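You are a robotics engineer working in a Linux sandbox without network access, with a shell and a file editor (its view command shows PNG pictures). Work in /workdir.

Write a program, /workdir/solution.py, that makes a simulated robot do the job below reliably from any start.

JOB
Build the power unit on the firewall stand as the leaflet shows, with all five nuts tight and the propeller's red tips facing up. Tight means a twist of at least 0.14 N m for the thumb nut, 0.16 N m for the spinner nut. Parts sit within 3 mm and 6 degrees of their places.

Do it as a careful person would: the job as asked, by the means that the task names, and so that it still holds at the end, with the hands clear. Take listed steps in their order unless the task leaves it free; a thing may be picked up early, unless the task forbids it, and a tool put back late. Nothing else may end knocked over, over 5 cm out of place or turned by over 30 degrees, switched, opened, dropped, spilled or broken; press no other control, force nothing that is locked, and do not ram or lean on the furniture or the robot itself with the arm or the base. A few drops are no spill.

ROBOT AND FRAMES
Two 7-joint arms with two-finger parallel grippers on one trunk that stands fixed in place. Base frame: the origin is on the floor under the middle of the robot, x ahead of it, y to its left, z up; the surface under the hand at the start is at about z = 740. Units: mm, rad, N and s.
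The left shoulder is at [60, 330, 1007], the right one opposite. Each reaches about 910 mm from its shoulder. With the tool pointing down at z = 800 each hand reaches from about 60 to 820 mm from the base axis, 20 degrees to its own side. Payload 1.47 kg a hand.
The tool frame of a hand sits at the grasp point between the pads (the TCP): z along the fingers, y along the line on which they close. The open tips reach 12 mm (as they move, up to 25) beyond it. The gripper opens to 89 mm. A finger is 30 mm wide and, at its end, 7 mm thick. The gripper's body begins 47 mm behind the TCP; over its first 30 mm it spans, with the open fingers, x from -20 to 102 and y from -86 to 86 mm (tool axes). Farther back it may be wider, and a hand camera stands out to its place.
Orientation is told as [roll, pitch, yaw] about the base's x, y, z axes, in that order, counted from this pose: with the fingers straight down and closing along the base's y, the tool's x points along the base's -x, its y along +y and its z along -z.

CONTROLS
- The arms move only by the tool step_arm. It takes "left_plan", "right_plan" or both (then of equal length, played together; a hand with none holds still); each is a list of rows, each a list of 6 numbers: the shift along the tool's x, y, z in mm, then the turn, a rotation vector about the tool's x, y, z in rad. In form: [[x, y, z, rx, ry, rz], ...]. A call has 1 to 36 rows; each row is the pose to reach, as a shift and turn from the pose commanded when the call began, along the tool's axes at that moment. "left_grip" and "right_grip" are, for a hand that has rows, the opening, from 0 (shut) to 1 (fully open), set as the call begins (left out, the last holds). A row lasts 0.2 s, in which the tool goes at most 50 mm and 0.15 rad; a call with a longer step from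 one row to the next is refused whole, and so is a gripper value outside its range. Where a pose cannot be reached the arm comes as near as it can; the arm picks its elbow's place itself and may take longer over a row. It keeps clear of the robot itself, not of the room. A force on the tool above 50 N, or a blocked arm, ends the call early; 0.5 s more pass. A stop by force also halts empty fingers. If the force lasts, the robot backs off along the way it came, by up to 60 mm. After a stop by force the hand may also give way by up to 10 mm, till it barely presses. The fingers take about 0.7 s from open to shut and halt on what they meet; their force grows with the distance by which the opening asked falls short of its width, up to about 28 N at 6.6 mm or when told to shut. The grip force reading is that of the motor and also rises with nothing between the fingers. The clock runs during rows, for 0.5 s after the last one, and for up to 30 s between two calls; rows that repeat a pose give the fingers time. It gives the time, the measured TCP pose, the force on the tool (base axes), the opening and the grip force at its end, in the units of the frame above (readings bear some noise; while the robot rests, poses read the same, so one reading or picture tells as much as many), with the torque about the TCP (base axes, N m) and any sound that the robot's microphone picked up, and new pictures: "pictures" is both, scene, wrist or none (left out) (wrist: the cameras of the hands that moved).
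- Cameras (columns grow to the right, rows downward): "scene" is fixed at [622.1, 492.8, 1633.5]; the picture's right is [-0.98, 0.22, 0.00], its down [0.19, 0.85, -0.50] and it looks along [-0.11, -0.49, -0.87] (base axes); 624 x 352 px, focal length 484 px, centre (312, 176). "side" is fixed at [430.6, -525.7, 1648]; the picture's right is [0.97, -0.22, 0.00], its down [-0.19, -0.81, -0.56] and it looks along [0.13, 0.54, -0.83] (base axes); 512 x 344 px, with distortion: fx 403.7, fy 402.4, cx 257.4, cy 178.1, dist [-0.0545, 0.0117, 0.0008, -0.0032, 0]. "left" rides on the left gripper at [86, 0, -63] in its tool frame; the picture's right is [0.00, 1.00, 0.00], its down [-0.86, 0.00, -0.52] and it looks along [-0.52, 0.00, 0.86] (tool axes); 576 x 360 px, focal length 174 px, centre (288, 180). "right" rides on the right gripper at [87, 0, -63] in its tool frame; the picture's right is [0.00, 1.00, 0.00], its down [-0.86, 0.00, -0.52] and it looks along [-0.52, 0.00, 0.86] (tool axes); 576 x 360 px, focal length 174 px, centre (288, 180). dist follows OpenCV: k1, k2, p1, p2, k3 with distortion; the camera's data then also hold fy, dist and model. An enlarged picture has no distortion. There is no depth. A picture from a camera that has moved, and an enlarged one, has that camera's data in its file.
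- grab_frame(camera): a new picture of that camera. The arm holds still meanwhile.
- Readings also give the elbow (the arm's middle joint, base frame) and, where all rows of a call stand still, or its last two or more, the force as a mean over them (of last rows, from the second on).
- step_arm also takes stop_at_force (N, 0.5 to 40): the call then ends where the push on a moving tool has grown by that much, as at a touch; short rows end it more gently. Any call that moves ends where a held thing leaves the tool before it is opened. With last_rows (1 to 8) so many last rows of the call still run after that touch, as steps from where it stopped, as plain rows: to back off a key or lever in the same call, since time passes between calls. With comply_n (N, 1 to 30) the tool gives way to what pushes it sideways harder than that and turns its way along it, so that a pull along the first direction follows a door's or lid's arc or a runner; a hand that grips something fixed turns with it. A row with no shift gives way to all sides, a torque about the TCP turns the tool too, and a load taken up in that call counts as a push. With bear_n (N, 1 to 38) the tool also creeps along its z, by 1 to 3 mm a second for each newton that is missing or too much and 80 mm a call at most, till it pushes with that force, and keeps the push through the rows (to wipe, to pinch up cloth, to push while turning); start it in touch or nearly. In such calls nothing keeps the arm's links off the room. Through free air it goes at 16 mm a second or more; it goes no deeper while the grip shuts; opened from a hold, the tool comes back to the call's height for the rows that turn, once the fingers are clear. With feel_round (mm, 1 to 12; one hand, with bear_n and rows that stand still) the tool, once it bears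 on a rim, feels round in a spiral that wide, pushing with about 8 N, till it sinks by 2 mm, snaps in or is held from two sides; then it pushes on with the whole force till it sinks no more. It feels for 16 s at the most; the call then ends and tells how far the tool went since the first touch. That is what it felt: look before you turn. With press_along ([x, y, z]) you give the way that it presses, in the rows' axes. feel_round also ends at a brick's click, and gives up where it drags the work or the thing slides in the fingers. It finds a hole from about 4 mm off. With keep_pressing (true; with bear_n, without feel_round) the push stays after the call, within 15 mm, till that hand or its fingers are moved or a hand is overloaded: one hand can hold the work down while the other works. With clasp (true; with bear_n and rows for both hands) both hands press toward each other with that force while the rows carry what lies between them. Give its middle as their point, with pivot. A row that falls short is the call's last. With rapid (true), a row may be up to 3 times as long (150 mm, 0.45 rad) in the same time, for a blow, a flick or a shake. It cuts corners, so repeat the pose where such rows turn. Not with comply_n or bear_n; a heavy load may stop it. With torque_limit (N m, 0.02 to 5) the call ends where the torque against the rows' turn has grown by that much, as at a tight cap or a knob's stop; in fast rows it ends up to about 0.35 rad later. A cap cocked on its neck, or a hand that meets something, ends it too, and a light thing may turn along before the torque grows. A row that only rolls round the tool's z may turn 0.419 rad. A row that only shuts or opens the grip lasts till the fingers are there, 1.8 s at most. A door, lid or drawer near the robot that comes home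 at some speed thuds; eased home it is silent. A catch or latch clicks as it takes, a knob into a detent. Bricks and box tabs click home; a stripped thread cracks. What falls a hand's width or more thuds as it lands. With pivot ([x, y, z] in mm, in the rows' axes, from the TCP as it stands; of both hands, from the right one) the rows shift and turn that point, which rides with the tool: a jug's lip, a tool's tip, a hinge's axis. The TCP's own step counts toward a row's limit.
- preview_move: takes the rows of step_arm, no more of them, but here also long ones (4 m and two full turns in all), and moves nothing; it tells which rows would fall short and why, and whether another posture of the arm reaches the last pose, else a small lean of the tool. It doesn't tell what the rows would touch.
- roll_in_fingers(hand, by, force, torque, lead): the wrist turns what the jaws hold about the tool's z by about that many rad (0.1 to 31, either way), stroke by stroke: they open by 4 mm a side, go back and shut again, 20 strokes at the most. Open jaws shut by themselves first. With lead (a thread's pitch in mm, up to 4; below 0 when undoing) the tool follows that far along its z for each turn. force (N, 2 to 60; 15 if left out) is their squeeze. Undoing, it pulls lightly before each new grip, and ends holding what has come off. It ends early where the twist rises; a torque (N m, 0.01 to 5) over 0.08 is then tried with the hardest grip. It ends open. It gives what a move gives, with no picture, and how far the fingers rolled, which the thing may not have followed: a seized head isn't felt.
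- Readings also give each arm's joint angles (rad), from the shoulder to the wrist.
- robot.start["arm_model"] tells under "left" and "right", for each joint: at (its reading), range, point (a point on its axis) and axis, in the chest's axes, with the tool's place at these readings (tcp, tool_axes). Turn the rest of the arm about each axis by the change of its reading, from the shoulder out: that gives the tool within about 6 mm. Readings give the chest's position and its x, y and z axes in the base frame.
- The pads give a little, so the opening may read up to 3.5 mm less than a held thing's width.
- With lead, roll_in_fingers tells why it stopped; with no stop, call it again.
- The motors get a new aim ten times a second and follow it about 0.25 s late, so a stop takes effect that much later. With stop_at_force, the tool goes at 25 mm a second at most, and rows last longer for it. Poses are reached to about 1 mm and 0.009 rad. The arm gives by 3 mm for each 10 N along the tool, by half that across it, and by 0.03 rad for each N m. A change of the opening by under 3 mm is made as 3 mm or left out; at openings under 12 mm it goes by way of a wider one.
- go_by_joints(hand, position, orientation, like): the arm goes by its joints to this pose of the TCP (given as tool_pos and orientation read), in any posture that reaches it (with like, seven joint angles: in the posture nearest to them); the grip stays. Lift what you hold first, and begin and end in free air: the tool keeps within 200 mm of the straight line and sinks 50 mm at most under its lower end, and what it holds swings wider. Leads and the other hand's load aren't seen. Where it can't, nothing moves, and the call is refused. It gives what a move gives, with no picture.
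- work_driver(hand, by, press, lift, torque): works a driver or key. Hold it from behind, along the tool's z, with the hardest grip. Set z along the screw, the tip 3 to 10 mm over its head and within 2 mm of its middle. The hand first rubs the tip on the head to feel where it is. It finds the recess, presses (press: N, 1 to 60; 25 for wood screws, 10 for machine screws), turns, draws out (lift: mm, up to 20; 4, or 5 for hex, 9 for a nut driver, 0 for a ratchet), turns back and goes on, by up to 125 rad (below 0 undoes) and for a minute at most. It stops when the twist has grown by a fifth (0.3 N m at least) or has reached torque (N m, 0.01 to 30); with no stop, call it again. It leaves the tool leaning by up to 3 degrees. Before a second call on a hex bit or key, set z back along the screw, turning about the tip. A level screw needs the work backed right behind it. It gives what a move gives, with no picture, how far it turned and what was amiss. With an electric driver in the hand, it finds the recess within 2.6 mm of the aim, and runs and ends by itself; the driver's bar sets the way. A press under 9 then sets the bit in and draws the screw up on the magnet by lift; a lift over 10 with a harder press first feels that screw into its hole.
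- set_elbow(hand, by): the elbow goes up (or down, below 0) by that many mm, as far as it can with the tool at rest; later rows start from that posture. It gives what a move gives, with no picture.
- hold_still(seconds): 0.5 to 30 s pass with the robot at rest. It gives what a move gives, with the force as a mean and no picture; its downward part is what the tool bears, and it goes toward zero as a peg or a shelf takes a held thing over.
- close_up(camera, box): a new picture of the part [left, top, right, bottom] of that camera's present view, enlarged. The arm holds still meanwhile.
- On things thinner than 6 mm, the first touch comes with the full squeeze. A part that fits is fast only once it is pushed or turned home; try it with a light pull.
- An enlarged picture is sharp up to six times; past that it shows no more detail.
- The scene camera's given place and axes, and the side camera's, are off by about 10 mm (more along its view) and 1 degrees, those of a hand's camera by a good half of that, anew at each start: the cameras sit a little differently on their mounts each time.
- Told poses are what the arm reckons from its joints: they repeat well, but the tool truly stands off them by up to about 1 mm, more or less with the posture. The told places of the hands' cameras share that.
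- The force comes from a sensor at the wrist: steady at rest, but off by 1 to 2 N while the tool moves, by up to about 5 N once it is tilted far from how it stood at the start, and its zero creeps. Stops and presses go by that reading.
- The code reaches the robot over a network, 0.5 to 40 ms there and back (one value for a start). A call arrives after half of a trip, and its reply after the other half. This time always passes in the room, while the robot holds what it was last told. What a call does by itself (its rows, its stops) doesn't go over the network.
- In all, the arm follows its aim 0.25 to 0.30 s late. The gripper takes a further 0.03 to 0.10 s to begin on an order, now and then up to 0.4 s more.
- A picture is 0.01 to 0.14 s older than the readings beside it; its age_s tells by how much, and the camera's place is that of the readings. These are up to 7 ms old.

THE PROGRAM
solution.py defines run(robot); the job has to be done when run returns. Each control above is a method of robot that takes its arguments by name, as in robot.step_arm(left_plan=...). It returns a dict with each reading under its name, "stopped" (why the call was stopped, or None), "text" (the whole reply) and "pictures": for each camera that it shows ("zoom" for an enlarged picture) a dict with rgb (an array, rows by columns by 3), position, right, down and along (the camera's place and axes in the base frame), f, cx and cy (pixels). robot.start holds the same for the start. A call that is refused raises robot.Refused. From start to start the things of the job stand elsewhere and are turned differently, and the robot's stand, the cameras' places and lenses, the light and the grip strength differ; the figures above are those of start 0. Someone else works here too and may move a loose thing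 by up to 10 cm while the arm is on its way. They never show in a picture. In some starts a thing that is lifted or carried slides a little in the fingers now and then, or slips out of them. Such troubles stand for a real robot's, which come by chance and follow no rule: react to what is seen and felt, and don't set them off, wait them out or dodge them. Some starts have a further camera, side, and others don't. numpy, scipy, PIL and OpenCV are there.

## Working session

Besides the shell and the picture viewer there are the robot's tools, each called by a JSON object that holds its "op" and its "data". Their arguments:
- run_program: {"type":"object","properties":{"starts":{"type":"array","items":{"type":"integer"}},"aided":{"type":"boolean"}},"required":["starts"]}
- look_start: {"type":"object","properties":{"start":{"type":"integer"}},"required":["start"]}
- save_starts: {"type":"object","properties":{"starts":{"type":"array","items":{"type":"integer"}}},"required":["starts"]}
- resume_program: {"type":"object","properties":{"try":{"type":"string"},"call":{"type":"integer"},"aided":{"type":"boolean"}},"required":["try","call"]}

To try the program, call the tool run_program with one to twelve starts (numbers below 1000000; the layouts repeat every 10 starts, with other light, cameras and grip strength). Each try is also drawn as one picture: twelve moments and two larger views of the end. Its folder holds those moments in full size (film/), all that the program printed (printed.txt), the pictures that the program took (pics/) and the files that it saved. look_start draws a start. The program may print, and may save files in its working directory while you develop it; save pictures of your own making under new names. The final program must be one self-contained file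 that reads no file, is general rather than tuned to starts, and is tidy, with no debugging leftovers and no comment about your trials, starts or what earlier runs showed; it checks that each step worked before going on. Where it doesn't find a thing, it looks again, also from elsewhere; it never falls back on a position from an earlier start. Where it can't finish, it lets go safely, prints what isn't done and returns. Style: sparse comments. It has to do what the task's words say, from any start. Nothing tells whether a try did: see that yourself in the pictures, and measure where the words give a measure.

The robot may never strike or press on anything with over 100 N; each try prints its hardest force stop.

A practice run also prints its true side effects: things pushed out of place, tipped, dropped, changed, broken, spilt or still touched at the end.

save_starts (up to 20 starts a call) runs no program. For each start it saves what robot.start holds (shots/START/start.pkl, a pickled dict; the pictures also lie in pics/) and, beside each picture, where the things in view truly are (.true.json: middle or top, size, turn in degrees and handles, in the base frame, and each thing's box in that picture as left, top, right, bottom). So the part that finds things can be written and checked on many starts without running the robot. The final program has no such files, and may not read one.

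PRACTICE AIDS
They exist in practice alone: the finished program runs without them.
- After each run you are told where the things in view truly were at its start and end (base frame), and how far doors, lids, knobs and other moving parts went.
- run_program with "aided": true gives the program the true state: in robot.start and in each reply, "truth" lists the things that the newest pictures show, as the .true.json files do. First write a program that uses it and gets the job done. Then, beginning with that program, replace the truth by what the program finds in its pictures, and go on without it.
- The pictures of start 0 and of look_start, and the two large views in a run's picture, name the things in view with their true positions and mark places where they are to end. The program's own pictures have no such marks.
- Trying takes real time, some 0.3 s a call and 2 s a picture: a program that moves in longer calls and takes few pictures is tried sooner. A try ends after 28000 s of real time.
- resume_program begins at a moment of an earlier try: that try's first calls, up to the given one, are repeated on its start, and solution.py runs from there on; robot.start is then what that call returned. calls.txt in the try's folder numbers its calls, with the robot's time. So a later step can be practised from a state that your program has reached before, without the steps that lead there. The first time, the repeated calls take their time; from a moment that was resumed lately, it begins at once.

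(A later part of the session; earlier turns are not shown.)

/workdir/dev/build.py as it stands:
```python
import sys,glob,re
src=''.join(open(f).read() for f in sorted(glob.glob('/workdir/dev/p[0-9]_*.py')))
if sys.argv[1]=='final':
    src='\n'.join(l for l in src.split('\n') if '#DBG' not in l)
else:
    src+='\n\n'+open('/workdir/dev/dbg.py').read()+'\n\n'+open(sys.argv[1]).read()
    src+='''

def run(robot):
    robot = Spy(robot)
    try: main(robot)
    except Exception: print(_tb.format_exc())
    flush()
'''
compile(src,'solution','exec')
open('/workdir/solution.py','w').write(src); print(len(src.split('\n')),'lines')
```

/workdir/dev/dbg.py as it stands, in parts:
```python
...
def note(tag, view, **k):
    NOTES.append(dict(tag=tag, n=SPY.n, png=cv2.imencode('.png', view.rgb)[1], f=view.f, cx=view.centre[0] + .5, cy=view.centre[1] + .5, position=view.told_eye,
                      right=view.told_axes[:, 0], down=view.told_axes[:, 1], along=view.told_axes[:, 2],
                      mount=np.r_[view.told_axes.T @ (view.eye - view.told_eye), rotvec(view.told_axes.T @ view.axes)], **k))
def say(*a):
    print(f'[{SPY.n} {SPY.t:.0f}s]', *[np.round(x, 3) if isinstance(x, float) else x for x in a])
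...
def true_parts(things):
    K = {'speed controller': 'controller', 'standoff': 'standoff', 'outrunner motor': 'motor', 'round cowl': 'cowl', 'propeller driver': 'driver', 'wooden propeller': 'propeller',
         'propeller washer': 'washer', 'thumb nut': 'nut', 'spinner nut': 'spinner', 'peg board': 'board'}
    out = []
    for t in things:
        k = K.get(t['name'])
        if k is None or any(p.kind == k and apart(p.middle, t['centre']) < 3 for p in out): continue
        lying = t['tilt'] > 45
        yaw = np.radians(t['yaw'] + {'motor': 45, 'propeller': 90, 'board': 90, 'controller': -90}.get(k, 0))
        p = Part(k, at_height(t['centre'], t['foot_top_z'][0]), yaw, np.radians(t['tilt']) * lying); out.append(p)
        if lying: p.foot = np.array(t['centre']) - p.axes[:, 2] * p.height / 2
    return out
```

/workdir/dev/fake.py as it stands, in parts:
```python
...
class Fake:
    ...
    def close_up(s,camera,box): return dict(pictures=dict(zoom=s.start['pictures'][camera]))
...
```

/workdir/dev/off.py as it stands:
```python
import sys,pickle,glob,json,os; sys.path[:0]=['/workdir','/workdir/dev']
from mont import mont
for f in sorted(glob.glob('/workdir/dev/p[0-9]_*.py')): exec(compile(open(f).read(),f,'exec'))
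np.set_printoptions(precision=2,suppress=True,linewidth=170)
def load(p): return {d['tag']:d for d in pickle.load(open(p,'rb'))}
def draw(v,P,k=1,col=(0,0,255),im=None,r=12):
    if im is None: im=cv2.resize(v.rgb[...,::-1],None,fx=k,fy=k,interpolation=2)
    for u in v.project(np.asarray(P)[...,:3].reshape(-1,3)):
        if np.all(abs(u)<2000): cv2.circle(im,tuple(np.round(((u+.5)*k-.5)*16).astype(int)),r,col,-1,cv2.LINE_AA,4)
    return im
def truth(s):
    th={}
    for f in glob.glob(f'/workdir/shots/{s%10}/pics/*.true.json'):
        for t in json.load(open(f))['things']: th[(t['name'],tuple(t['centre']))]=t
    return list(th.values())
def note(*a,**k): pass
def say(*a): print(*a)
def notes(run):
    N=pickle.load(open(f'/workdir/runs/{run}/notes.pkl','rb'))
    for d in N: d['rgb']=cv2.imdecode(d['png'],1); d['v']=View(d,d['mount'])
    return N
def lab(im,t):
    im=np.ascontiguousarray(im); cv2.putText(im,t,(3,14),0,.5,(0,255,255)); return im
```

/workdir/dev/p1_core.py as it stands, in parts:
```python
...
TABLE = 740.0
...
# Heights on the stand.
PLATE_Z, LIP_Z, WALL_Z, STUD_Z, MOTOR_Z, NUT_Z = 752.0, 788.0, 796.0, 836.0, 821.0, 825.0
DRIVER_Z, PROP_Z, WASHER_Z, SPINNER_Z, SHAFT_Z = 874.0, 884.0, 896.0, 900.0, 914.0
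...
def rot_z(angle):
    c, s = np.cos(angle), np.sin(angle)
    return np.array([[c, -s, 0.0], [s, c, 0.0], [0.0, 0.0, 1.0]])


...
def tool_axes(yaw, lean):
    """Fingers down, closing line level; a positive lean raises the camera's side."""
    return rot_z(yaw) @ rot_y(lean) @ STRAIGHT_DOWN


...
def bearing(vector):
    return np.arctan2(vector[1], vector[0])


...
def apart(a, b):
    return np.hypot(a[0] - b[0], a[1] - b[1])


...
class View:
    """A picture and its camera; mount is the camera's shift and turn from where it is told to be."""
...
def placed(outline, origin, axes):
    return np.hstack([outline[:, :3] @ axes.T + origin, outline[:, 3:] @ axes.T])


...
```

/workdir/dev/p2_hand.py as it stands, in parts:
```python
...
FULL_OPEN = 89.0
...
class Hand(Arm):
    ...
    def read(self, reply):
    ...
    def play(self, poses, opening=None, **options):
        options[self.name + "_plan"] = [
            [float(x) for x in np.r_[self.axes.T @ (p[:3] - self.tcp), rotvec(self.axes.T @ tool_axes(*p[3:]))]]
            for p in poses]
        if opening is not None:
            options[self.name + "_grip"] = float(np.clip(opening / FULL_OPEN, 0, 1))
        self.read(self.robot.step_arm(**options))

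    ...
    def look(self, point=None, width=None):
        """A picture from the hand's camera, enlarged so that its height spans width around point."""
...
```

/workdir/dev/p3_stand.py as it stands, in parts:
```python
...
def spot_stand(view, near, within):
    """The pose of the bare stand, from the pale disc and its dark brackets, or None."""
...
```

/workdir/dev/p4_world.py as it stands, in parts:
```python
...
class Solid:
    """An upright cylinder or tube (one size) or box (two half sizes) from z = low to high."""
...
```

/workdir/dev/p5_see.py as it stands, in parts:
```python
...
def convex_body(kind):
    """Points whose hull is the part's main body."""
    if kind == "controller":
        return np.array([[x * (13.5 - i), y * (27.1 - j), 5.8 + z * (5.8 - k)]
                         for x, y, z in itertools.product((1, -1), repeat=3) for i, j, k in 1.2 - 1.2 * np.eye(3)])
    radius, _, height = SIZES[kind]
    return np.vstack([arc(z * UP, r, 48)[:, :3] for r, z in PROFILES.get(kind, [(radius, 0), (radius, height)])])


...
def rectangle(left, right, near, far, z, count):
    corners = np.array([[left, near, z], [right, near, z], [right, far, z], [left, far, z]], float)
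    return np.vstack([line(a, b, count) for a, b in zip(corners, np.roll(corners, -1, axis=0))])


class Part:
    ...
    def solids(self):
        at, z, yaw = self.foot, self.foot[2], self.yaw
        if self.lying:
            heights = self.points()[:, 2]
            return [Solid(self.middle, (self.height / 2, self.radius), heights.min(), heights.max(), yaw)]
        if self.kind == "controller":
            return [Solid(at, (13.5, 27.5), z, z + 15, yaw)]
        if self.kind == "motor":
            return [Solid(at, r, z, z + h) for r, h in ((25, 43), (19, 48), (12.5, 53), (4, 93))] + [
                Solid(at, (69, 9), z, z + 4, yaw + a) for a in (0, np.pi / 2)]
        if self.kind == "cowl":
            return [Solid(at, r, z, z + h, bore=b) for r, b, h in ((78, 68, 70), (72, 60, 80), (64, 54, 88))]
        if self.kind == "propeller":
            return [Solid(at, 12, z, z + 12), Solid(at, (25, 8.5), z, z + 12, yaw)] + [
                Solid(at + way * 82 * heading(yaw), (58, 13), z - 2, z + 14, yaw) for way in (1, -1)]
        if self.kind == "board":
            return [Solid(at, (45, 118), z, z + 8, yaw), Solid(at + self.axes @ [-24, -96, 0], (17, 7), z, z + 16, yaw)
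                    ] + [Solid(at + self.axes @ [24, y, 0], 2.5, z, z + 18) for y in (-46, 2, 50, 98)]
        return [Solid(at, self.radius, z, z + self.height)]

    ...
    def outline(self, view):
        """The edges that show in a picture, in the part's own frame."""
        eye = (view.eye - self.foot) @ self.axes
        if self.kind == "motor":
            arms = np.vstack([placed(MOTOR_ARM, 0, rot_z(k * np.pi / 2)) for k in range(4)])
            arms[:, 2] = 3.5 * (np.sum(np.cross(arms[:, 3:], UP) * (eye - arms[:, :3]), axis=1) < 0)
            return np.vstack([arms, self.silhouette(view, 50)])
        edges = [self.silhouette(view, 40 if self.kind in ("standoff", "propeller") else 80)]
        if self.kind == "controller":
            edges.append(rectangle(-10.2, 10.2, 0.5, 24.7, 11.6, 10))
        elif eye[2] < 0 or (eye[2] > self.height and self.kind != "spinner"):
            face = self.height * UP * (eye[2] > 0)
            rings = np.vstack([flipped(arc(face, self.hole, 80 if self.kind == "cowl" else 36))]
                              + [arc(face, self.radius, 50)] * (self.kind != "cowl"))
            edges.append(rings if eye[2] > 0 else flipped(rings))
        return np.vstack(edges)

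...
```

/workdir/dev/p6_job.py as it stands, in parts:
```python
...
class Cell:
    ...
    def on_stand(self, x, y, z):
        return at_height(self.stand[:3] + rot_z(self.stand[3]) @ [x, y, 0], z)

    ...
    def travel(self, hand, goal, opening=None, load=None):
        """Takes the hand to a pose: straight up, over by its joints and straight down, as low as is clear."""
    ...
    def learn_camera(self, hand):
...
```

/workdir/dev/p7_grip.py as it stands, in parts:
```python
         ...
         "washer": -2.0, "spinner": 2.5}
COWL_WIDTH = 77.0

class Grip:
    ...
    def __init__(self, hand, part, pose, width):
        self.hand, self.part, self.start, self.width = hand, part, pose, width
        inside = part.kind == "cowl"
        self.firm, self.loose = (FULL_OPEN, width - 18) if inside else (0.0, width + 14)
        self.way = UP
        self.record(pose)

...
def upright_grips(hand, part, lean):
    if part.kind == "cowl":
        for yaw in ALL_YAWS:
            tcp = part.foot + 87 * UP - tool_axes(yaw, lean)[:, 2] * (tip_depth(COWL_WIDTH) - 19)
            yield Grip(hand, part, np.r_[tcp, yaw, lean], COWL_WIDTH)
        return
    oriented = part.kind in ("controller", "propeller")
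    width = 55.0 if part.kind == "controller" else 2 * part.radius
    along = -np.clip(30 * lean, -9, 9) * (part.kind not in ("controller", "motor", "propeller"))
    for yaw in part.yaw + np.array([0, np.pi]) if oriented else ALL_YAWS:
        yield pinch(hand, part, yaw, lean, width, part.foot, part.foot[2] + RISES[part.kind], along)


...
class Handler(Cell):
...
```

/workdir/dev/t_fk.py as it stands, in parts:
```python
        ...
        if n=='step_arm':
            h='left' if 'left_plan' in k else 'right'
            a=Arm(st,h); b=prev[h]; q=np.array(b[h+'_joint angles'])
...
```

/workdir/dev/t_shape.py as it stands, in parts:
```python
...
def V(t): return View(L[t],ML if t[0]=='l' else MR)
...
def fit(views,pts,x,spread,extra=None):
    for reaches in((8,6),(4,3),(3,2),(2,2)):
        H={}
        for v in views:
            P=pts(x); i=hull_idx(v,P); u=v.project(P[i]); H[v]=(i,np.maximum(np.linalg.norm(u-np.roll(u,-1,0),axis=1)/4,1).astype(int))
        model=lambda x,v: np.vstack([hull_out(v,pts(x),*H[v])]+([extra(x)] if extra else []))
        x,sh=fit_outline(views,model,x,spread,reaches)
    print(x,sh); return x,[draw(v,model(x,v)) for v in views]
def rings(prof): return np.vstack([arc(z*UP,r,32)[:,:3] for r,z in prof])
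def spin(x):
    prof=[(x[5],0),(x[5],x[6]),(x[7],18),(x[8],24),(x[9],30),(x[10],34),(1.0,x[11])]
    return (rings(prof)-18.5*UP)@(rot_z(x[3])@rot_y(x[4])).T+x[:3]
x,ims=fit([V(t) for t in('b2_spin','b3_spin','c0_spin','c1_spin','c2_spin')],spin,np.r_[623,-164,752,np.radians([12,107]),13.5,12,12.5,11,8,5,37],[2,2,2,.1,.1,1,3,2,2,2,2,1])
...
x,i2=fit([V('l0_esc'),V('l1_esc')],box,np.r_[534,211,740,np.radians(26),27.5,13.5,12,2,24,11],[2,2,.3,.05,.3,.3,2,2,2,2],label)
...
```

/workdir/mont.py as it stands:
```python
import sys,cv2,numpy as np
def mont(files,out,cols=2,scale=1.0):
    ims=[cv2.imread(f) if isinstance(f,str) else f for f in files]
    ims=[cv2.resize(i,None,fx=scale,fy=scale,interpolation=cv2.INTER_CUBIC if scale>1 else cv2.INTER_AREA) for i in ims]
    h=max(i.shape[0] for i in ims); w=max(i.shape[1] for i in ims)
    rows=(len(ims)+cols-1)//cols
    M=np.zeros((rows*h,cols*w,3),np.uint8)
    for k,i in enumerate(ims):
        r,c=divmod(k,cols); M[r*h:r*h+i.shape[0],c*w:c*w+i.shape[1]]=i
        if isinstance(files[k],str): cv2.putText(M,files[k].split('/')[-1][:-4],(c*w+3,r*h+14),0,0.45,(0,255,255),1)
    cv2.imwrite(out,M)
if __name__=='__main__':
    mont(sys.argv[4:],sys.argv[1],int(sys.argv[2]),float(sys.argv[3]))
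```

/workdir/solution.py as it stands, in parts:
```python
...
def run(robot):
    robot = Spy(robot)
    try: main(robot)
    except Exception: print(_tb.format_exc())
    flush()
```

```bash
cd /workdir; sed -n 1,200p runs/009_start0/printed.txt | sed 's/stopped in row/STOP/; s/the force on the tool changed by as much as was asked; the commanded pose now lies on the row.s line, as far along as the tool got/force/; s/the commanded pose is now the.*one//' | cut -c1-170 | head -105
```

```text
calib left 6 [-2.46 -1.06 -0.35] [0.11 0.09 1.02] [689.91   0.47  -0.    -0.  ] 0.8788480635551142
calib right 6 [1.86 7.1  0.3 ] [-0.02  0.3  -0.16] [691.4   -0.14   0.     0.  ] 0.8843989769820972
[40 47s] plan controller right [537.28 204.28 772.12  -1.12   0.35] 3.144 22.805
[43 54s] seen controller [ 1.26 -0.46 -1.17] -0.139 0.733
[45 56s] down [-0.62 -0.42  0.18] None [ 0.3  0.2 -0.6]
[46 57s] shut 54.8 27.9 [0.1 0.7 1.7]
[47 58s] up 54.8 [ 0.3  0.3 -1.1] None
[51 63s] held controller [0.67 0.99 3.32] 3.627 0.85
[53 65s] hover [ 0.69  0.12 -0.64] [-0.4  0.3 -0.4]
[54 67s]   in [ 0.1  0.4 -4.5] [-0.5  0.5  3.8] None
[55 77s]   feel [-0.9 -1.8 -8.2] [-0.65 -1.18  7.35] STOP 3 (right hand): it sank and bears again, or is held from two sides; ']
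[55 77s]   end [-0.9 -1.8 -8.2] [-0.65 -1.18  7.35] STOP 3 (right hand): it sank and bears again, or is held from two sides;  -1.176
[58 79s] true [([691.0, -1.0, 806.0], -89.0, 11)] [691.4   -0.14 796.  ]
[58 79s] plan standoff left [475.87 167.69 777.45   2.79   0.2 ] 2.793 26.049
[64 87s] seen standoff [-0.63  0.82  0.26] 0.0 0.722
[66 88s] down [-0.53 -0.5  -0.85] None [-0.1  0.  -0.4]
[67 90s] shut 13.2 28.1 [-0.3  0.1 -0.2]
[68 91s] up 13.2 [ 0.   0.1 -0.4] None
[71 94s] held standoff [ 0.02 -0.74 -0.03] 0.141 0.635
[72 95s] hover [ 0.15 -0.1   1.43] [-0.4  0.3 -0.8]
[73 97s]   in [ 0.   0.  -8.8] [0.4 0.1 0.6] None
[74 99s]   end [  0.    0.2 -44.1] [-0.2 -0.3  0.5] None -0.161
[77 101s] true [([733.0, 43.0, 808.0], 4.0, 0)] [732.22  43.   796.  ]
[77 101s] plan standoff right [ 589.8  -211.54  777.45    3.67    0.2 ] 3.491 25.812
[83 109s] seen standoff [1.83 0.01 0.04] 0.0 0.794
[85 111s] down [-0.13  0.13 -0.05] None [-0.3  0.3 -0.6]
[86 111s] shut 13.2 28.1 [-0.3  0.7 -0.6]
[87 112s] up 13.2 [ 0.1  0.4 -0.7] None
[91 116s] held standoff [ 0.05  0.88 -0.15] 0.485 0.643
[93 118s] hover [-0.56  0.26  0.05] [-0.5  0.6 -0.5]
[94 120s]   in [ 0.7  0.5 -8.6] [ 0.3 -0.3  0.1] None
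[95 122s]   end [ -0.4   0.2 -42.1] [ 0.5 -0.5 -0.2] None 0.451
[98 124s] true [([732.0, -42.0, 808.0], 131.0, 0)] [733.77 -42.63 796.  ]
[98 124s] plan standoff left [431.   -51.   774.96   2.27   0.  ] 2.618 27.786
[104 135s] seen standoff [ 3.65 -5.22 -0.  ] -0.0 0.04
[106 136s] down [-0.85  0.12 -0.46] None [-0.1  0.4 -0.2]
[107 137s] shut 0.0 21.4 [ 0.   0.5 -0.3]
[108 138s] up 0.0 [-0.2  0.  -0.6] None
[108 138s] plan standoff left [434.65 -56.22 775.53   2.27   0.  ] 2.618 27.788
[112 143s] seen standoff [ 5.16 -2.7   0.  ] 0.0 0.032
[114 145s] down [-1.11  0.02 -1.33] None [-0.2  0.3 -0.1]
[115 146s] shut 0.0 22.3 [-0.2  0.2  0.1]
[116 147s] up 0.0 [ 0.1  0.4 -0.2] None
[116 147s] plan standoff left [439.81 -58.92 776.66   2.27   0.  ] 2.618 27.783
[120 152s] seen standoff [ 5.24 -3.61  0.  ] 0.0 0.04
[122 154s] down [-0.36  0.13  0.34] None [0.5 0.5 0.1]
[123 155s] shut 0.0 23.1 [ 0.2  0.2 -0.1]
[124 156s] up 0.0 [ 0.1  0.1 -0.2] None
[128 160s] held standoff [ 4.18 -0.53 -1.27] 2.231 0.246
[130 162s] hover [ 0.64  0.4  -0.41] [ 0.  -0.2 -0.1]
[131 163s]   in [-0.2 -0.1 -7.4] [0.  0.3 0.1] None
[132 164s]   end [  0.5  -0.5 -10.5] [-0.3  0.8  0.8] STOP 1 (left hand): force 31.638
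[135 166s] true [([733.0, 43.0, 808.0], 4.0, 0)] [647.37  42.78 796.  ]
[135 166s] plan standoff right [649.51  43.   865.08   3.67   0.2 ] 3.665 26.638
[141 175s] seen standoff [ 5.94  3.19 -0.04] -0.0 0.246
[143 178s] down [ 0.05 -0.58 -1.28] None [-0.6  0.2 -0.1]
[144 179s] shut 0.0 20.7 [-1.6  0.6  2.3]
[145 180s] up 0.0 [-0.5  0.7 -1. ] None
[145 180s] plan standoff right [655.45  46.18 865.17   3.67   0.2 ] 3.665 26.639
[149 185s] seen standoff [3.17 6.49 0.02] 0.0 0.333
[151 188s] down [ 0.58  0.33 -0.87] None [-0.5  0.4 -0.7]
[152 190s] shut 0.0 23.0 [-0.4  0.1 -0.5]
[153 190s] up 0.0 [-0.4 -0.1 -0.8] None
[153 190s] plan standoff right [658.62  52.67 866.14   3.67   0.2 ] 3.665 26.631
[157 195s] seen standoff [ 4.28  3.38 -0.01] 0.0 0.31
[159 197s] down [-0.7  -1.85 -3.64] None [-0.3  0.  -0.3]
[160 198s] shut 0.0 23.0 [-0.3  0.1 -0.6]
[161 198s] up 0.0 [-0.5  0.2 -0.7] None
[165 203s] held standoff [-4.17  1.82 -0.6 ] 0.449 0.167
[167 205s] hover [-0.13 -0.12  0.32] [-0.2  0.1 -0.4]
[168 207s]   in [ 0.   0.1 -8.3] [-0.1 -0.2  0.1] None
[169 208s]   end [ 0.  -0.1 -8.6] [-0.1 -0.2  0.4] STOP 1 (right hand): force 34.208
[172 210s] true [([732.0, -42.0, 808.0], 131.0, 0)] [648.92 -42.51 796.  ]
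[172 210s] plan motor right [ 744.11 -183.44  791.15    4.01    0.2 ] 3.528 25.664
[176 214s] seen motor [ 2.06 -0.51  0.06] -0.315 0.845
[178 216s] down [ 0.02 -0.35 -0.15] None [-0.4  0.4 -0.5]
[179 218s] shut 49.5 27.8 [-0.4 -0.4 -0.7]
[180 219s] up 49.5 [-0.3  0.2 -3.3] None
[184 225s] held motor [0.55 0.76 0.64] 0.223 0.678
[186 227s] hover [0.22 0.13 0.17] [-0.5  0.4 -3.1]
[187 228s]   in [-0.3 -0.9 -9.1] [ 0.2 -0.4 -0.4] None
[188 229s]   end [ -0.7   0.3 -16.7] [ 0.3 -0.2 -0.5] None 0.971
[191 231s] true [([688.0, -5.0, 857.0], -121.0, 8)] [691.4   -0.14 821.  ]
[191 231s] ranges [(190, 0.5, 1), (175, 0.35, 1), (165, 0.2, 1), (180, 0.9, 1), (135, 0.0, 1), (120, 0.0, 0)]
[197 241s] seen nut [-0.5   0.96  0.04] 0.0 0.452
[199 243s] down [-0.46  1.1  -0.33] None [-0.2  0.2 -0.5]
[200 244s] shut 18.5 27.7 [ 0.1 -0.1 -0.4]
[201 245s] up 18.5 [ 0.1  0.1 -0.7] None
[205 251s] held nut [-0.12  0.07  0.91] 0.485 0.386
[207 253s] hover [ 0.57  0.44 -0.49] [-0.3  0.  -0.6]
[208 255s]   touch [-0.7 -0.8 -8.4] [ 0.  -1.4 -0.2] None 829.62 [([648.0, 43.0, 837.0], -149.0, 1)]
[209 261s]   turned [-0.39 -2.79  0.99] -0.001 None 830.234 [([648.0, 43.0, 837.0], 39.0, 1)]
[211 262s]   free [([648.0, 42.0, 835.0], 40.0, 0)]
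[214 274s]   st 0 172 F [ 1.53 -3.93  0.03] T -0.038 18.5 [([648.0, 42.0, 834.0], -139.0, 0)]  []
[216 286s]   st 1 344 F [-2.03 -2.08  2.17] T -0.002 18.5 [([648.0, 42.0, 834.0], 40.0, 0)]  []
[218 297s]   st 2 516 F [-0.81  0.73  0.21] T -0.009 18.8 [([648.0, 42.0, 833.0], -139.0, 0)]  []
[220 308s]   st 3 688 F [ 2.52 -4.19 -0.23] T 0.014 18.5 [([648.0, 42.0, 833.0], 40.0, 0)]  []
[222 319s]   st 4 861 F [-0.74 -3.38  0.75] T -0.001 18.5 [([648.0, 42.0, 833.0], -140.0, 0)]  []
[224 331s]   st 5 1033 F [-0.04 -1.5   0.55] T 0.02 18.5 [([648.0, 42.0, 832.0], 41.0, 0)]  []
[226 342s]   st 6 1205 F [ 1.8  -3.71  0.26] T -0.033 18.5 [([648.0, 42.0, 832.0], -140.0, 0)]  []
[228 354s]   st 7 1377 F [-2.54 -0.75  1.21] T -0.051 18.5 [([648.0, 42.0, 831.0], 40.0, 0)]  []
[230 365s]   st 8 1549 F [ 4.25 -2.81 -0.18] T -0.001 18.5 [([648.0, 42.0, 831.0], -140.0, 0)]  []
[232 376s]   st 9 1721 F [-2.58 -0.74  0.68] T -0.018 18.5 [([648.0, 42.0, 831.0], 40.0, 0)]  []
[234 388s]   st 10 1893 F [-0.52 -2.18  0.29] T -0.032 18.5 [([648.0, 42.0, 830.0], -140.0, 0)]  []
[236 400s]   st 11 2065 F [-0.56 -2.31  2.13] T 0.14 18.8 [([648.0, 42.0, 830.0], 42.0, 0)]  []
```

```bash
cd /workdir; sed 's/stopped in row/STOP/; s/the force on the tool changed by as much as was asked; the commanded pose now lies on the row.s line, as far along as the tool got/force/; s/the commanded pose is now the.*one//' runs/009_start8/printed.txt | cut -c1-170 | grep -v -E "down|\] up|plan" | head -56
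```

```text
calib left 4 [0.88 0.2  7.69] [-0.25  0.19 -0.16] [690.16 -49.62  -0.     0.  ] 0.8527257933279089
calib right 4 [2.29 2.82 8.8 ] [0.57 0.44 0.24] [688.15 -47.56   0.     0.  ] 0.9085805934242182
[43 53s] seen controller [-2.01  0.15 -1.12] 0.924 0.6
[46 56s] shut 55.2 28.5 [0.2 0.  1.7]
[51 61s] held controller [-2.27 -0.26  1.72] 0.537 0.767
[53 63s] hover [ 0.38 -0.18  0.13] [ 0.  -0.2 -0.6]
[54 64s]   in [ 0.   0.4 -3.9] [-1.   0.   3.8] None
[55 70s]   feel [-3.4 -1.5 -9.5] [0.07 0.48 7.13] STOP 3 (right hand): it sank and bears again, or is held from two sides; ']
[55 70s]   end [-3.4 -1.5 -9.5] [0.07 0.48 7.13] STOP 3 (right hand): it sank and bears again, or is held from two sides;  -1.89
[58 72s] true [([689.0, -51.0, 803.0], -90.0, 0)] [688.15 -47.56 796.  ]
[62 78s] seen standoff [-1.36  2.21  0.21] 0.0 0.786
[65 81s] shut 14.1 27.8 [ 0.1  -0.11  0.  ]
[70 85s] held standoff [-0.27 -0.52  0.07] 0.801 0.746
[72 87s] hover [-0.48 -0.09 -0.16] [-0.3 -0.2 -0.8]
[73 89s]   in [ 0.5 -0.1 -7.2] [0.4 0.2 0.2] None
[74 90s]   end [  0.2  -0.2 -42.1] [ 0.6 -0.4  0.4] None 0.247
[77 93s] true [([732.0, -7.0, 808.0], 83.0, 0)] [730.46  -5.03 796.  ]
[81 98s] seen standoff [-1.94  1.84  0.16] 0.0 0.714
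[84 101s] shut 13.6 27.7 [ 0.1 -0.3 -0.4]
[89 106s] held standoff [-0.24 -0.76 -0.2 ] 0.558 0.595
[91 107s] hover [ 0.21 -0.42 -0.34] [-0.2 -0.3 -0.9]
[92 109s]   in [-0.4  0.8 -7.9] [ 0.2 -0.1  0.2] None
[93 111s]   end [ -0.4   0.5 -42. ] [ 0.4 -0.2  0.1] None 0.162
[96 112s] true [([732.0, -92.0, 808.0], -93.0, 0)] [730.68 -89.88 796.  ]
[102 121s] seen standoff [ 0.01 -0.78  0.15] -0.0 0.675
[105 124s] shut 13.6 28.0 [ 0.1 -0.2 -0.2]
[109 128s] held standoff [-0.11  1.13  0.3 ] 0.124 0.532
[111 130s] hover [-0.58  0.5  -0.3 ] [ 0.  -0.1 -0.4]
[112 131s]   in [ 0.3 -0.2 -8.2] [0.3 0.  0. ] None
[113 133s]   end [  0.3  -0.1 -42.3] [-0.2  0.3  0. ] None -0.102
[116 135s] true [([647.0, -7.0, 808.0], -134.0, 0)] [647.62  -7.3  796.  ]
[122 147s] seen standoff [-1.92  1.71  0.3 ] 0.0 0.738
[125 149s] shut 13.6 28.1 [ 0.1 -0.3 -0.5]
[129 154s] held standoff [-0.91 -0.71 -0.37] 0.253 0.619
[131 156s] hover [ 0.51 -0.51 -0.02] [ 0.  -0.2 -0.9]
[132 158s]   in [-0.4  0.4 -8.5] [ 0.  -0.1 -0.1] None
[133 160s]   end [ -0.3   0.2 -41.7] [-0.2 -0.2  0.1] None 0.779
[136 161s] true [([648.0, -92.0, 808.0], 8.0, 0)] [645.91 -90.18 796.  ]
[140 166s] seen motor [-1.49  2.55 -0.32] 0.297 0.748
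[143 169s] shut 49.5 27.7 [ 0.2 -0.7 -0.6]
[148 174s] held motor [ 0.71 -1.35  0.86] 0.596 0.516
[149 174s] hover [ 0.32 -0.05  0.65] [-0.1 -0.8 -3.9]
[150 176s]   in [ 0.4 -0.2 -8.8] [0.2 0.5 0.2] None
[151 177s]   end [  0.7  -0.2 -17.9] [0.2 0.3 0.3] None 0.255
[154 179s] true [([691.0, -58.0, 857.0], -42.0, 8)] [688.15 -47.56 821.  ]
[160 187s] seen cowl [ 0.38 -1.03 -0.19] -0.0 0.644
[163 189s] shut 88.0 0.0 [-0.3 -0.1 -1.4]
[168 194s] seen cowl [ 5.87 -2.45 -0.53] 0.0 0.662
[171 198s] shut 88.0 0.1 [ 0.1 -0.3 -1.1]
[176 202s] seen cowl [ 5.86 -3.88 -0.02] -0.0 0.138
[179 205s] shut 88.0 0.0 [ 0.05 -0.03 -0.75]
[184 212s] held cowl [-0.32  0.98 -0.71] 2.199 0.535
[186 214s] hover [ 0.41 -0.48 -0.1 ] [-0.3 -0.1 -1.1]
[187 215s]   in [-0.4  0.3 -8.2] [ 0.1  0.  -0.5] None
[188 220s]   end [  -1.1    0.9 -128.4] [ 0.   0.  -0.6] None 0.009
[191 222s] true [([689.0, -49.0, 832.0], -96.0, 0)] [690.16 -49.62 788.  ]
```

```bash
cd /workdir/dev; python3 - <<'E'
from off import *
ims=[]
for run,ns in(('009_start0',(43,51,58,104,176,184,197,205,211)),('009_start8',(43,51,160,168,184,191,197,205,216,224,243))):
    for d in notes(run):
        if d['n'] in ns:
            im=draw(d['v'],d['pts'] if d.get('pts') is not None else np.zeros((0,3)),1)
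            ims.append(lab(cv2.resize(im,None,fx=.8,fy=.8,interpolation=cv2.INTER_AREA),f"{run[-1]}: {d['n']} {d['tag']} {d.get('kind','')} {d.get('share',0):.2f}"))
mont(ims,'/tmp/m.png',4)
E
```

```text
(no output)
```

View /tmp/m.png

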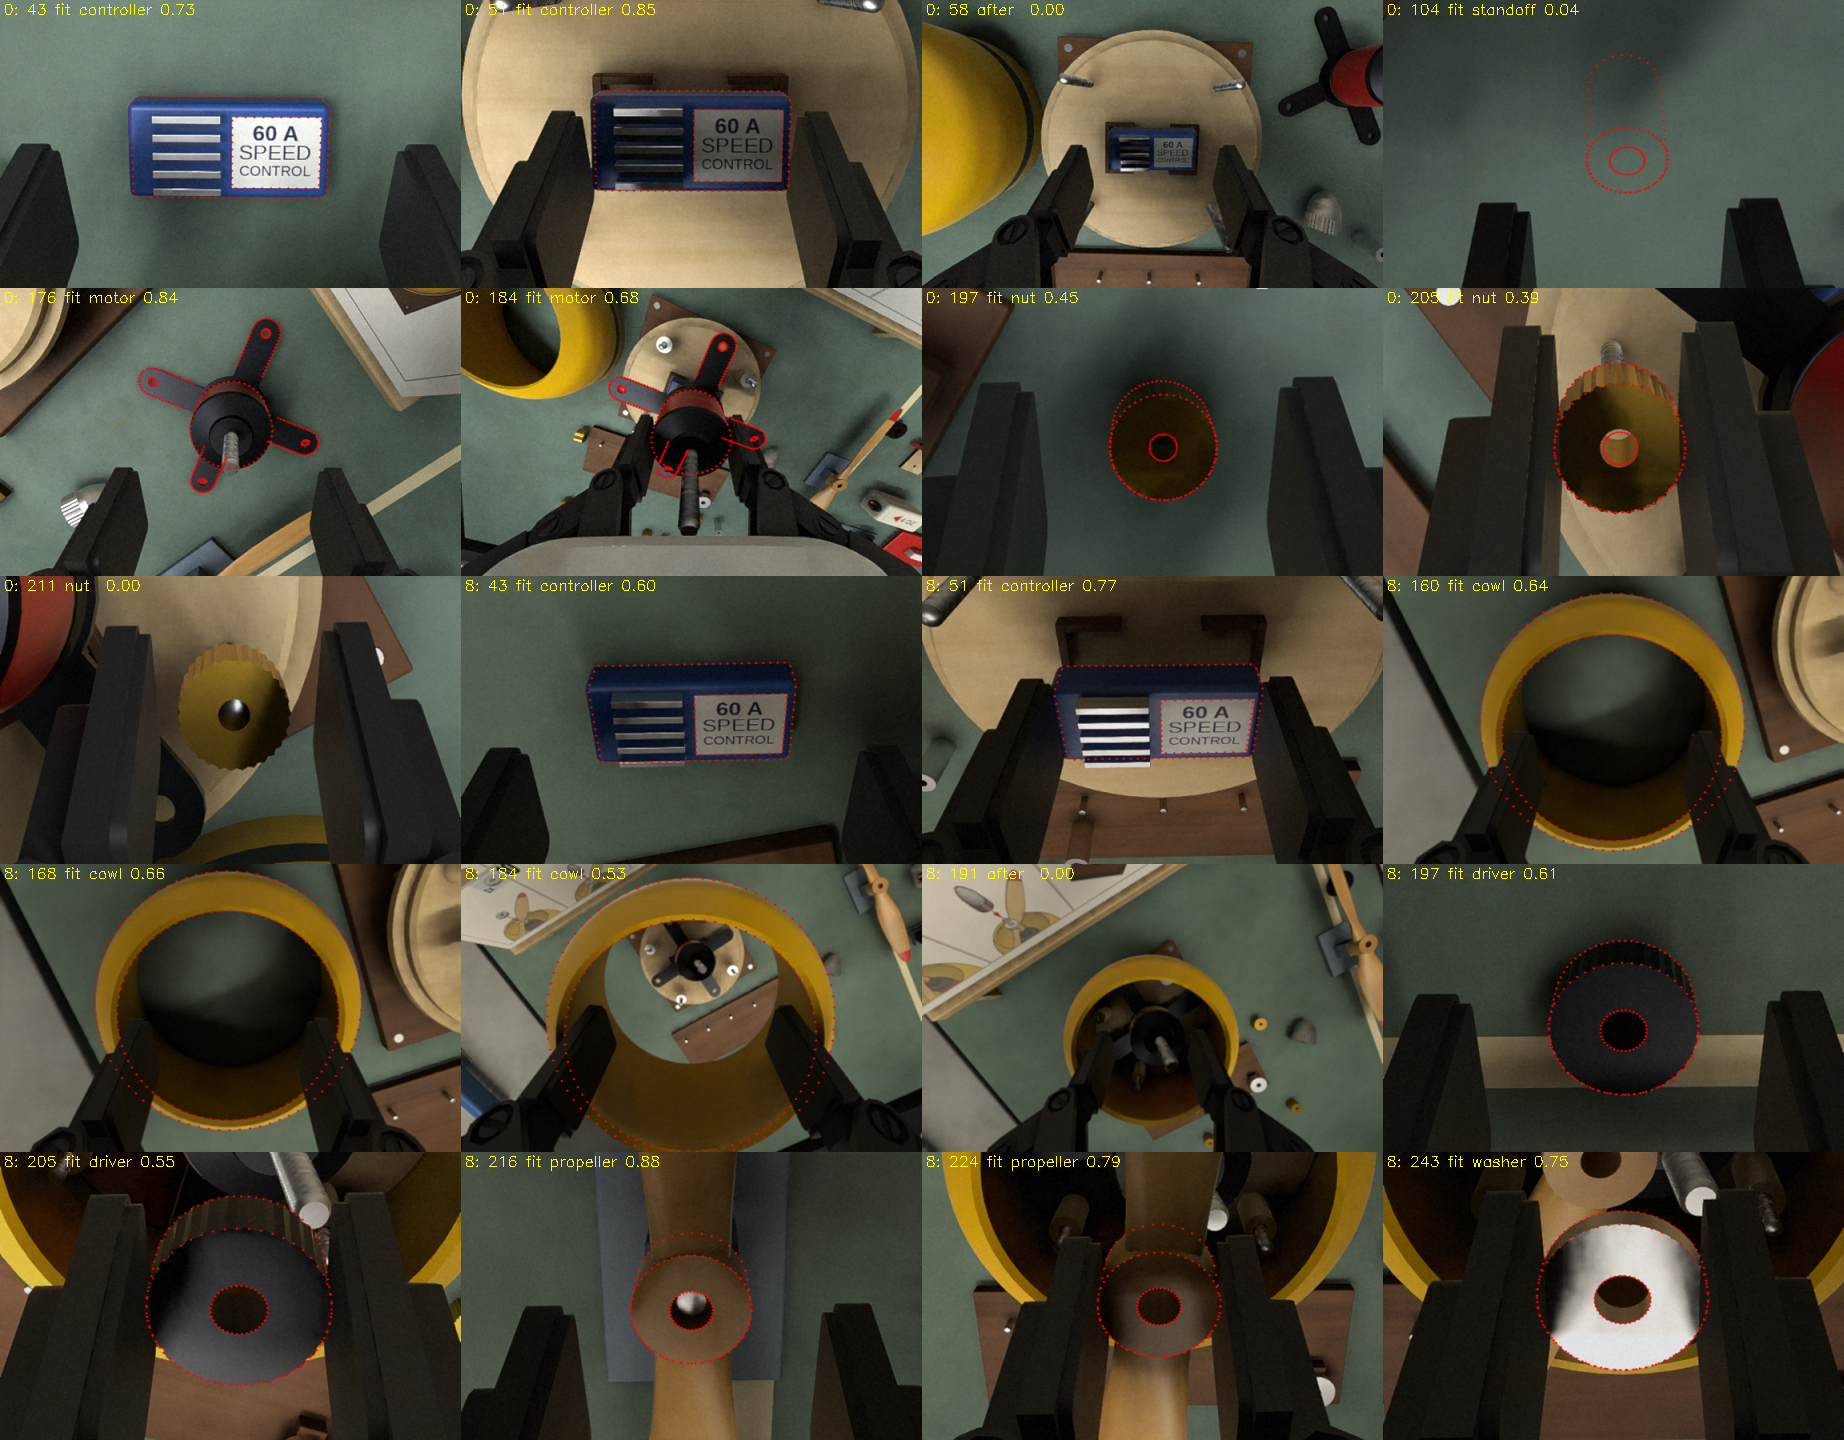

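```bash
cd /workdir/dev; python3 - <<'E'
from off import *
C=pickle.load(open('/workdir/runs/009_start0/calls.pkl','rb'))
for i in list(range(206,214))+list(range(232,243)):
    n,k,o=C[i]
    if n=='step_arm': print(i+1,o['time_s'],k['left_plan'][0],k.get('left_grip'),np.array(o['left_tool_pos']),np.array(o['left_orientation']),o['left_opening'],o['left_force'],o['left_ft_torque'],np.array(o['left_joint angles']),[l[:150] for l in o['text'].split('\n') if not l.startswith(('left_','right_','time','chest','left joints','right joints'))])
print([t for t in truth(0) if 'speed' in t['name']])
# refit controller
s=open('t_shape.py').read(); exec(s[:s.index('def spin')])
def box(x):
    P=np.array([[a*(x[4]-i*x[10]),b*(x[5]-j*x[10]),c+k*(x[10] if c==0 else -x[10])] for a in(1,-1) for b in(1,-1) for c in(0,x[6]) for i,j,k in((0,1,1),(1,0,1),(1,1,0))])
    return P@rot_z(x[3]).T+x[:3]
def label(x):
    return placed(rectangle(x[7],x[8],-x[9],x[9],x[6],12),x[:3],rot_z(x[3]))
for run in('009_start0','009_start8'):
    d=[d for d in notes(run) if d['n']==43][0]
    fit([d['v']],box,np.r_[d['foot'][:2],740,bearing(d['axes'][:,1]),27.5,13.5,11,0.5,24.7,10.2,1],[2,2,.01,.05,.3,.3,2,2,2,2,.01],label)
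fit([V('l0_esc'),V('l1_esc')],box,np.r_[534,211,740,np.radians(26),27.5,13.5,11,0.5,24.7,10.2,1],[2,2,.01,.05,.3,.3,2,2,2,2,.01],label)
E
```

```text
207 253.2 2 None [645.4  39.8 870.6] [-0.01  0.5  -2.2 ] 18.5 [-0.3, 0.0, -0.6] [0.0, -0.07, -0.01] [ 0.63  0.72 -0.02  1.34 -0.54  1.13  1.8 ] []
208 255.3 8 None [644.7  39.  862.2] [ 0.    0.49 -2.2 ] 18.5 [-0.3, -1.4, -0.8] [0.06, -0.04, 0.02] [ 0.63  0.73 -0.02  1.36 -0.54  1.11  1.81] []
209 260.8 25 None [648.9  46.5 862.8] [-0.01  0.5   1.07] 18.5 [0.0, -3.8, -0.2] [-0.17, 0.07, 0.0] [-0.3   1.13  1.1   1.18 -0.46  1.27 -1.49] []
210 262.5 1 0.3101123595505618 [649.8  47.9 862.7] [0.   0.49 1.08] 27.5 [0.4, 0.3, 0.0] [0.0, 0.06, -0.01] [-0.29  1.13  1.09  1.18 -0.46  1.27 -1.49] []
212 263.2 1 None [649.8  46.  857.3] [0.   0.5  1.08] 27.5 [-0.2, 0.0, 0.4] [0.01, 0.0, 0.02] [-0.29  1.14  1.09  1.18 -0.46  1.26 -1.49] []
213 268.5 23 0.3101123595505618 [645.   39.8 856.9] [ 0.   0.5 -2.2] 27.5 [-0.2, -0.5, -0.2] [0.04, -0.04, 0.01] [ 0.7   0.73 -0.12  1.38 -0.48  1.07  1.78] []
214 274.2 25 0.0 [648.8  44.4 856.9] [0.   0.51 1.08] 18.5 [1.4, -4.3, -0.1] [-0.08, 0.18, -0.02] [-0.29  1.13  1.07  1.18 -0.44  1.26 -1.5 ] []
233 381.6 23 0.3101123595505618 [645.9  40.9 857.4] [ 0.01  0.51 -2.19] 27.5 [0.1, -0.3, -0.4] [0.04, -0.02, 0.02] [ 0.71  0.74 -0.14  1.38 -0.48  1.07  1.8 ] []
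234 387.9 25 0.0 [648.4  43.9 857.7] [0.   0.51 1.08] 18.5 [-0.7, -2.7, -0.1] [-0.03, 0.13, -0.01] [-0.28  1.12  1.06  1.18 -0.41  1.25 -1.51] []
235 393.0 23 0.3101123595505618 [645.7  40.6 857.5] [-0.    0.51 -2.2 ] 27.5 [0.0, 0.3, 0.0] [-0.02, -0.01, 0.01] [ 0.7   0.74 -0.13  1.36 -0.48  1.08  1.79] []
236 399.8 25 0.0 [648.5  44.7 857.1] [0.   0.52 1.09] 18.8 [-0.6, -1.9, 2.0] [-0.12, 0.13, 0.15] [-0.28  1.13  1.06  1.18 -0.41  1.25 -1.51] []
237 404.9 23 0.3101123595505618 [645.8  40.2 857.3] [ 0.01  0.51 -2.19] 28.0 [0.0, -0.2, -0.8] [0.03, -0.04, 0.0] [ 0.7   0.73 -0.13  1.38 -0.48  1.07  1.8 ] []
238 412.1 25 0.0 [651.6  51.3 862.8] [0.01 0.5  1.09] 0.0 [0.2, 0.1, -0.5] [-0.02, 0.04, -0.01] [-0.29  1.13  1.08  1.17 -0.44  1.28 -1.5 ] ['stopped in row 24 (left hand): the held thing left the tool; the commanded pose is now the measured one']
239 417.2 23 0.3101123595505618 [645.2  39.  857.6] [ 0.   0.5 -2.2] 28.0 [0.1, -0.3, -0.1] [0.02, 0.0, 0.02] [ 0.71  0.74 -0.14  1.37 -0.46  1.07  1.78] []
240 420.5 25 0.0 [642.9  41.7 863.9] [-0.    0.5   2.62] 0.0 [-0.3, 0.2, -0.2] [-0.03, -0.05, -0.02] [ 0.05  0.51  0.4   1.93 -0.45  0.27  0.24] ['stopped in row 12 (left hand): the held thing left the tool; the commanded pose is now the measured one']
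241 423.4 12 0.3101123595505618 [645.7  39.5 856.8] [ 0.    0.5  -2.19] 28.0 [-0.6, 0.0, -0.6] [0.01, -0.1, -0.02] [ 0.75  0.74 -0.2   1.37 -0.43  1.06  1.77] []
242 427.6 25 0.0 [644.7  47.5 864. ] [0.   0.5  1.94] 0.0 [0.3, 0.8, -0.2] [-0.09, 0.04, -0.05] [-0.4   0.75  0.9   1.78 -0.32  0.53 -0.7 ] ['stopped in row 18 (left hand): the held thing left the tool; the commanded pose is now the measured one']
243 428.3 1 0.3101123595505618 [644.2  46.6 863.4] [0.   0.5  1.94] 28.0 [0.1, 0.1, -0.4] [-0.04, 0.02, -0.03] [-0.39  0.75  0.9   1.78 -0.32  0.53 -0.69] []
[{'name': 'speed controller', 'centre': [534.0, 211.0, 747.0], 'size': [55.0, 27.0, 15.0], 'yaw': 26.0, 'tilt': 0, 'foot_top_z': [740.0, 755.0], 'box': [278, 159, 296, 180]}]
[534.5  210.9  740.     0.45  26.98  13.    12.23   1.01  24.99  10.     1.  ] 0.9776785714285714
[535.78 131.03 740.    -0.23  27.16  12.99  11.39   0.92  24.99  10.04   1.  ] 0.9734513274336283
[533.17 211.   740.     0.45  26.79  13.33  11.19   0.39  24.62  10.16   1.  ] 0.7988505747126436
```

```bash
cd /workdir; ls runs/009_start0/film runs/009_start0/pics | head -50 | tr '\n' ' '; python3 - <<'E'
import pickle
C=pickle.load(open('/workdir/runs/009_start0/calls.pkl','rb'))
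for i in range(97,104):
    n,k,o=C[i]; print(i+1,n,o.get('time_s'),o.get('left_tool_pos'),o.get('right_tool_pos'),[l[:150] for l in o['text'].split('\n') if not l.startswith(('left_','right_','time','chest','left joints','right joints'))][:2])
E
```

```text
runs/009_start0/film: 00_0s.png 01_27s.png 02_53s.png 03_83s.png 04_105s.png 05_133s.png 06_169s.png 07_209s.png 08_269s.png 09_342s.png 10_434s.png 11_515s.png  runs/009_start0/pics: 000_left.json 000_left.png 000_right.json 000_right.png 000_scene.json 000_scene.png 000_side.json 000_side.png 006_zoom.json 006_zoom.png 009_zoom.json 009_zoom.png 013_zoom.json 013_zoom.png 016_zoom.json 016_zoom.png 020_zoom.json 020_zoom.png 023_zoom.json 023_zoom.png 030_zoom.json 030_zoom.png 033_zoom.json 033_zoom.png 037_zoom.json 037_zoom.png 040_zoom.json 040_zoom.png 044_zoom.json 044_zoom.png 047_zoom.json 047_zoom.png 051_zoom.json 051_zoom.png 061_zoom.json 98 close_up None None None ['4.11 times; it has an f, cx and cy of its own']
99 step_arm 127.1 [390.2, 389.9, 1027.1] [733.5, -40.9, 893.9] []
100 go_by_joints 129.3 [390.3, 389.6, 1027.0] [389.8, -390.3, 1027.8] []
101 step_arm 130.2 [390.3, 389.8, 1027.1] [389.8, -390.1, 1026.8] []
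102 go_by_joints 132.9 [431.2, -49.8, 810.4] [389.9, -389.7, 1026.3] []
103 step_arm 134.6 [430.5, -51.9, 809.6] [389.9, -389.7, 1026.3] []
104 close_up None None None ['5.55 times; it has an f, cx and cy of its own']
```

```bash
cd /workdir/dev; python3 - <<'E'
from off import *
ST={0:(690,0),2:(740,0),6:(740,0),9:(690,-150)}
own=('speed','standoff','outrunner','round cowl','propeller','thumb','spinner','peg board')
seen={}
for s in range(10):
    st=np.array(ST.get(s,(690,-50)))
    for t in truth(s):
        if not any(o in t['name'] for o in own): seen.setdefault((t['name'],tuple(t['centre'][:2]-st),tuple(t['size']),t['yaw'],tuple(t['foot_top_z'])),[]).append(s)
for k,v in seen.items(): print(k[0],np.array(k[1]),k[2:],v)
for s in range(10):
    st=np.array(ST.get(s,(690,-50)))
    print(s,[(t['name'].split()[-1][:3],*(t['centre'][:2]-st).astype(int).tolist()) for t in truth(s) if any(o in t['name'] for o in own[1:2]+own[5:]) or 'driver' in t['name']])
E
```

```text
0 [('sta', -243, -150), ('sta', -101, -212), ('sta', -215, 168), ('sta', -259, -51), ('dri', 50, -323), ('nut', -247, -110), ('nut', -141, 129), ('nut', -329, -31), ('nut', -298, 131), ('nut', -67, -164), ('boa', -165, 0)]
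1 [('sta', -280, -14), ('sta', 102, -63), ('sta', -98, 150), ('sta', -154, 288), ('dri', -103, 105), ('nut', -157, -17), ('nut', -208, 145), ('nut', -98, 189), ('nut', -327, -11), ('nut', -264, -119), ('boa', -172, -36)]
2 [('sta', -248, 131), ('sta', -137, 222), ('sta', -294, 123), ('sta', -181, -177), ('dri', -68, -149), ('nut', -24, 119), ('nut', -105, 65), ('nut', -285, -156), ('nut', -122, -155), ('nut', -123, -213), ('boa', -165, 0)]
3 [('sta', -57, -135), ('sta', 105, 149), ('sta', -114, -132), ('sta', -277, -27), ('dri', 117, -72), ('nut', -149, -183), ('nut', -105, 63), ('nut', -103, -27), ('nut', -228, 282), ('nut', -241, -176), ('boa', -165, 0)]
4 [('sta', -189, 38), ('sta', -108, 107), ('sta', 66, 103), ('sta', 116, -82), ('dri', -243, 85), ('nut', -182, -67), ('nut', -149, 277), ('nut', -271, 27), ('nut', 73, -177), ('nut', -268, -97), ('boa', -161, -28)]
5 [('sta', -270, -115), ('sta', -68, 251), ('sta', -141, 179), ('sta', 126, -37), ('dri', -249, 65), ('nut', -318, 108), ('nut', -73, 153), ('nut', -181, 237), ('nut', -132, 245), ('nut', -134, -190), ('boa', -156, -8)]
6 [('sta', -255, 68), ('sta', -312, 97), ('sta', -113, -212), ('sta', -86, 119), ('dri', -221, -158), ('nut', -184, -49), ('nut', -246, -37), ('nut', -309, 33), ('nut', -316, -106), ('nut', -46, -191), ('boa', -165, 0)]
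7 [('sta', -179, 309), ('sta', -211, 185), ('sta', -267, 104), ('sta', -153, -1), ('dri', 24, 152), ('nut', -101, 256), ('nut', -180, 147), ('nut', -89, -160), ('nut', -318, 43), ('nut', -167, -198), ('boa', -160, 17)]
8 [('sta', -241, 84), ('sta', -102, 126), ('sta', -169, 52), ('sta', -278, 158), ('dri', 33, -330), ('nut', -99, -145), ('nut', -185, 273), ('nut', -263, 28), ('nut', -275, -139), ('nut', -145, -202), ('boa', -165, 0)]
9 [('sta', -302, -104), ('sta', -249, -15), ('sta', -51, -121), ('sta', -79, -206), ('dri', 23, -334), ('nut', -99, 241), ('nut', -215, 230), ('nut', -202, 46), ('nut', -177, -181), ('nut', -260, -188), ('boa', -165, 0)]
```

```bash
cd /workdir/dev; cat >> p2_hand.py <<'E'

    def panorama(self):
        """The view ahead of the fingers, put together from four enlarged pictures."""
        width, height = self.lens.size / 3
        tiles = [[self.robot.close_up(camera=self.name, box=[x * width, y * height, (x + 1) * width, (y + 1) * height])
                  ["pictures"]["zoom"] for x in (0.5, 1.5)] for y in (0, 1)]
        rgb = np.vstack([np.hstack([tile["rgb"] for tile in row]) for row in tiles])
        return View(dict(tiles[0][0], rgb=rgb), self.mount)
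E
python3 - <<'E'
s=open('p5_see.py').read()
s=s.replace("[[x * (13.5 - i), y * (27.1 - j), 5.8 + z * (5.8 - k)]","[[x * (13 - i), y * (27 - j), 5.9 + z * (5.9 - k)]").replace("1.2 - 1.2 * np.eye(3)","1 - np.eye(3)")
s=s.replace("rectangle(-10.2, 10.2, 0.5, 24.7, 11.6, 10)","rectangle(-10, 10, 1, 25, 11.8, 10)")
s=s.replace("rot_z(k * np.pi / 2)) for k in range(4)])","rot_z((k + 0.5) * np.pi / 2)) for k in range(4)])").replace("arms[:, 2] = 3.5 *","arms[:, 2] = 3.0 *")
s=s.replace("Solid(at, (69, 9), z, z + 4, yaw + a) for a in (0, np.pi / 2)]","Solid(at, (69, 9), z, z + 3, yaw + a) for a in (np.pi / 4, -np.pi / 4)]")
open('p5_see.py','w').write(s)
s=open('p7_grip.py').read()
s=s.replace('width = 55.0 if','width = 54.0 if').replace('COWL_WIDTH = 77.0','COWL_WIDTH = 87.0').replace('width - 18','width - 24')
open('p7_grip.py','w').write(s)
s=open('p1_core.py').read()
s=s.replace("821.0, 825.0","821.0, 824.0")
open('p1_core.py','w').write(s)
s=open('dbg.py').read()
s=s.replace("'motor': 45, ","")
open('dbg.py','w').write(s)
E
cat > x3.py <<'E'
def main(robot):
    job = Handler(robot)
    ps = [spot_stand(View(robot.start['pictures'][c], np.zeros(6)), [680, -50], 250) for c in ('right', 'scene', 'left')]
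    say(ps)
    job.stand = [p for p in ps if p is not None][0] * [1, 1, 0, 0]
    T = []
    for h in job.hands[::-1]:
        job.learn_camera(h)
        for x, y in ((20, 190), (-240, 160)):
            eye = job.on_stand(x, y * h.side, TABLE + 300)
            job.travel(h, np.r_[eye - tool_axes(np.pi, 0.3) @ h.lens_place, np.pi, 0.3], FULL_OPEN)
            v = h.panorama(); note('pano', v, stand=job.stand, hand=h.name, pose=h.pose)
            note('wide', h.look(), stand=job.stand); t = SPY.truth; T += t['things'] if isinstance(t, dict) else t
            t = SPY.truth
            done = []
            for t in (t['things'] if isinstance(t, dict) else t):
                c = np.array(t['centre']); d = (c - eye)
                if max(t['size']) < 60 and abs(d[0]) < 150 and abs(d[1]) < 190 and not any(apart(c, e) < 3 for e in done):
                    done.append(c); note('zoom', h.look(c, 70), truth=t, stand=job.stand)
    _pk.dump(T, open('truth.pkl', 'wb'))
E
python3 build.py x3.py
```

```text
1033 lines
```

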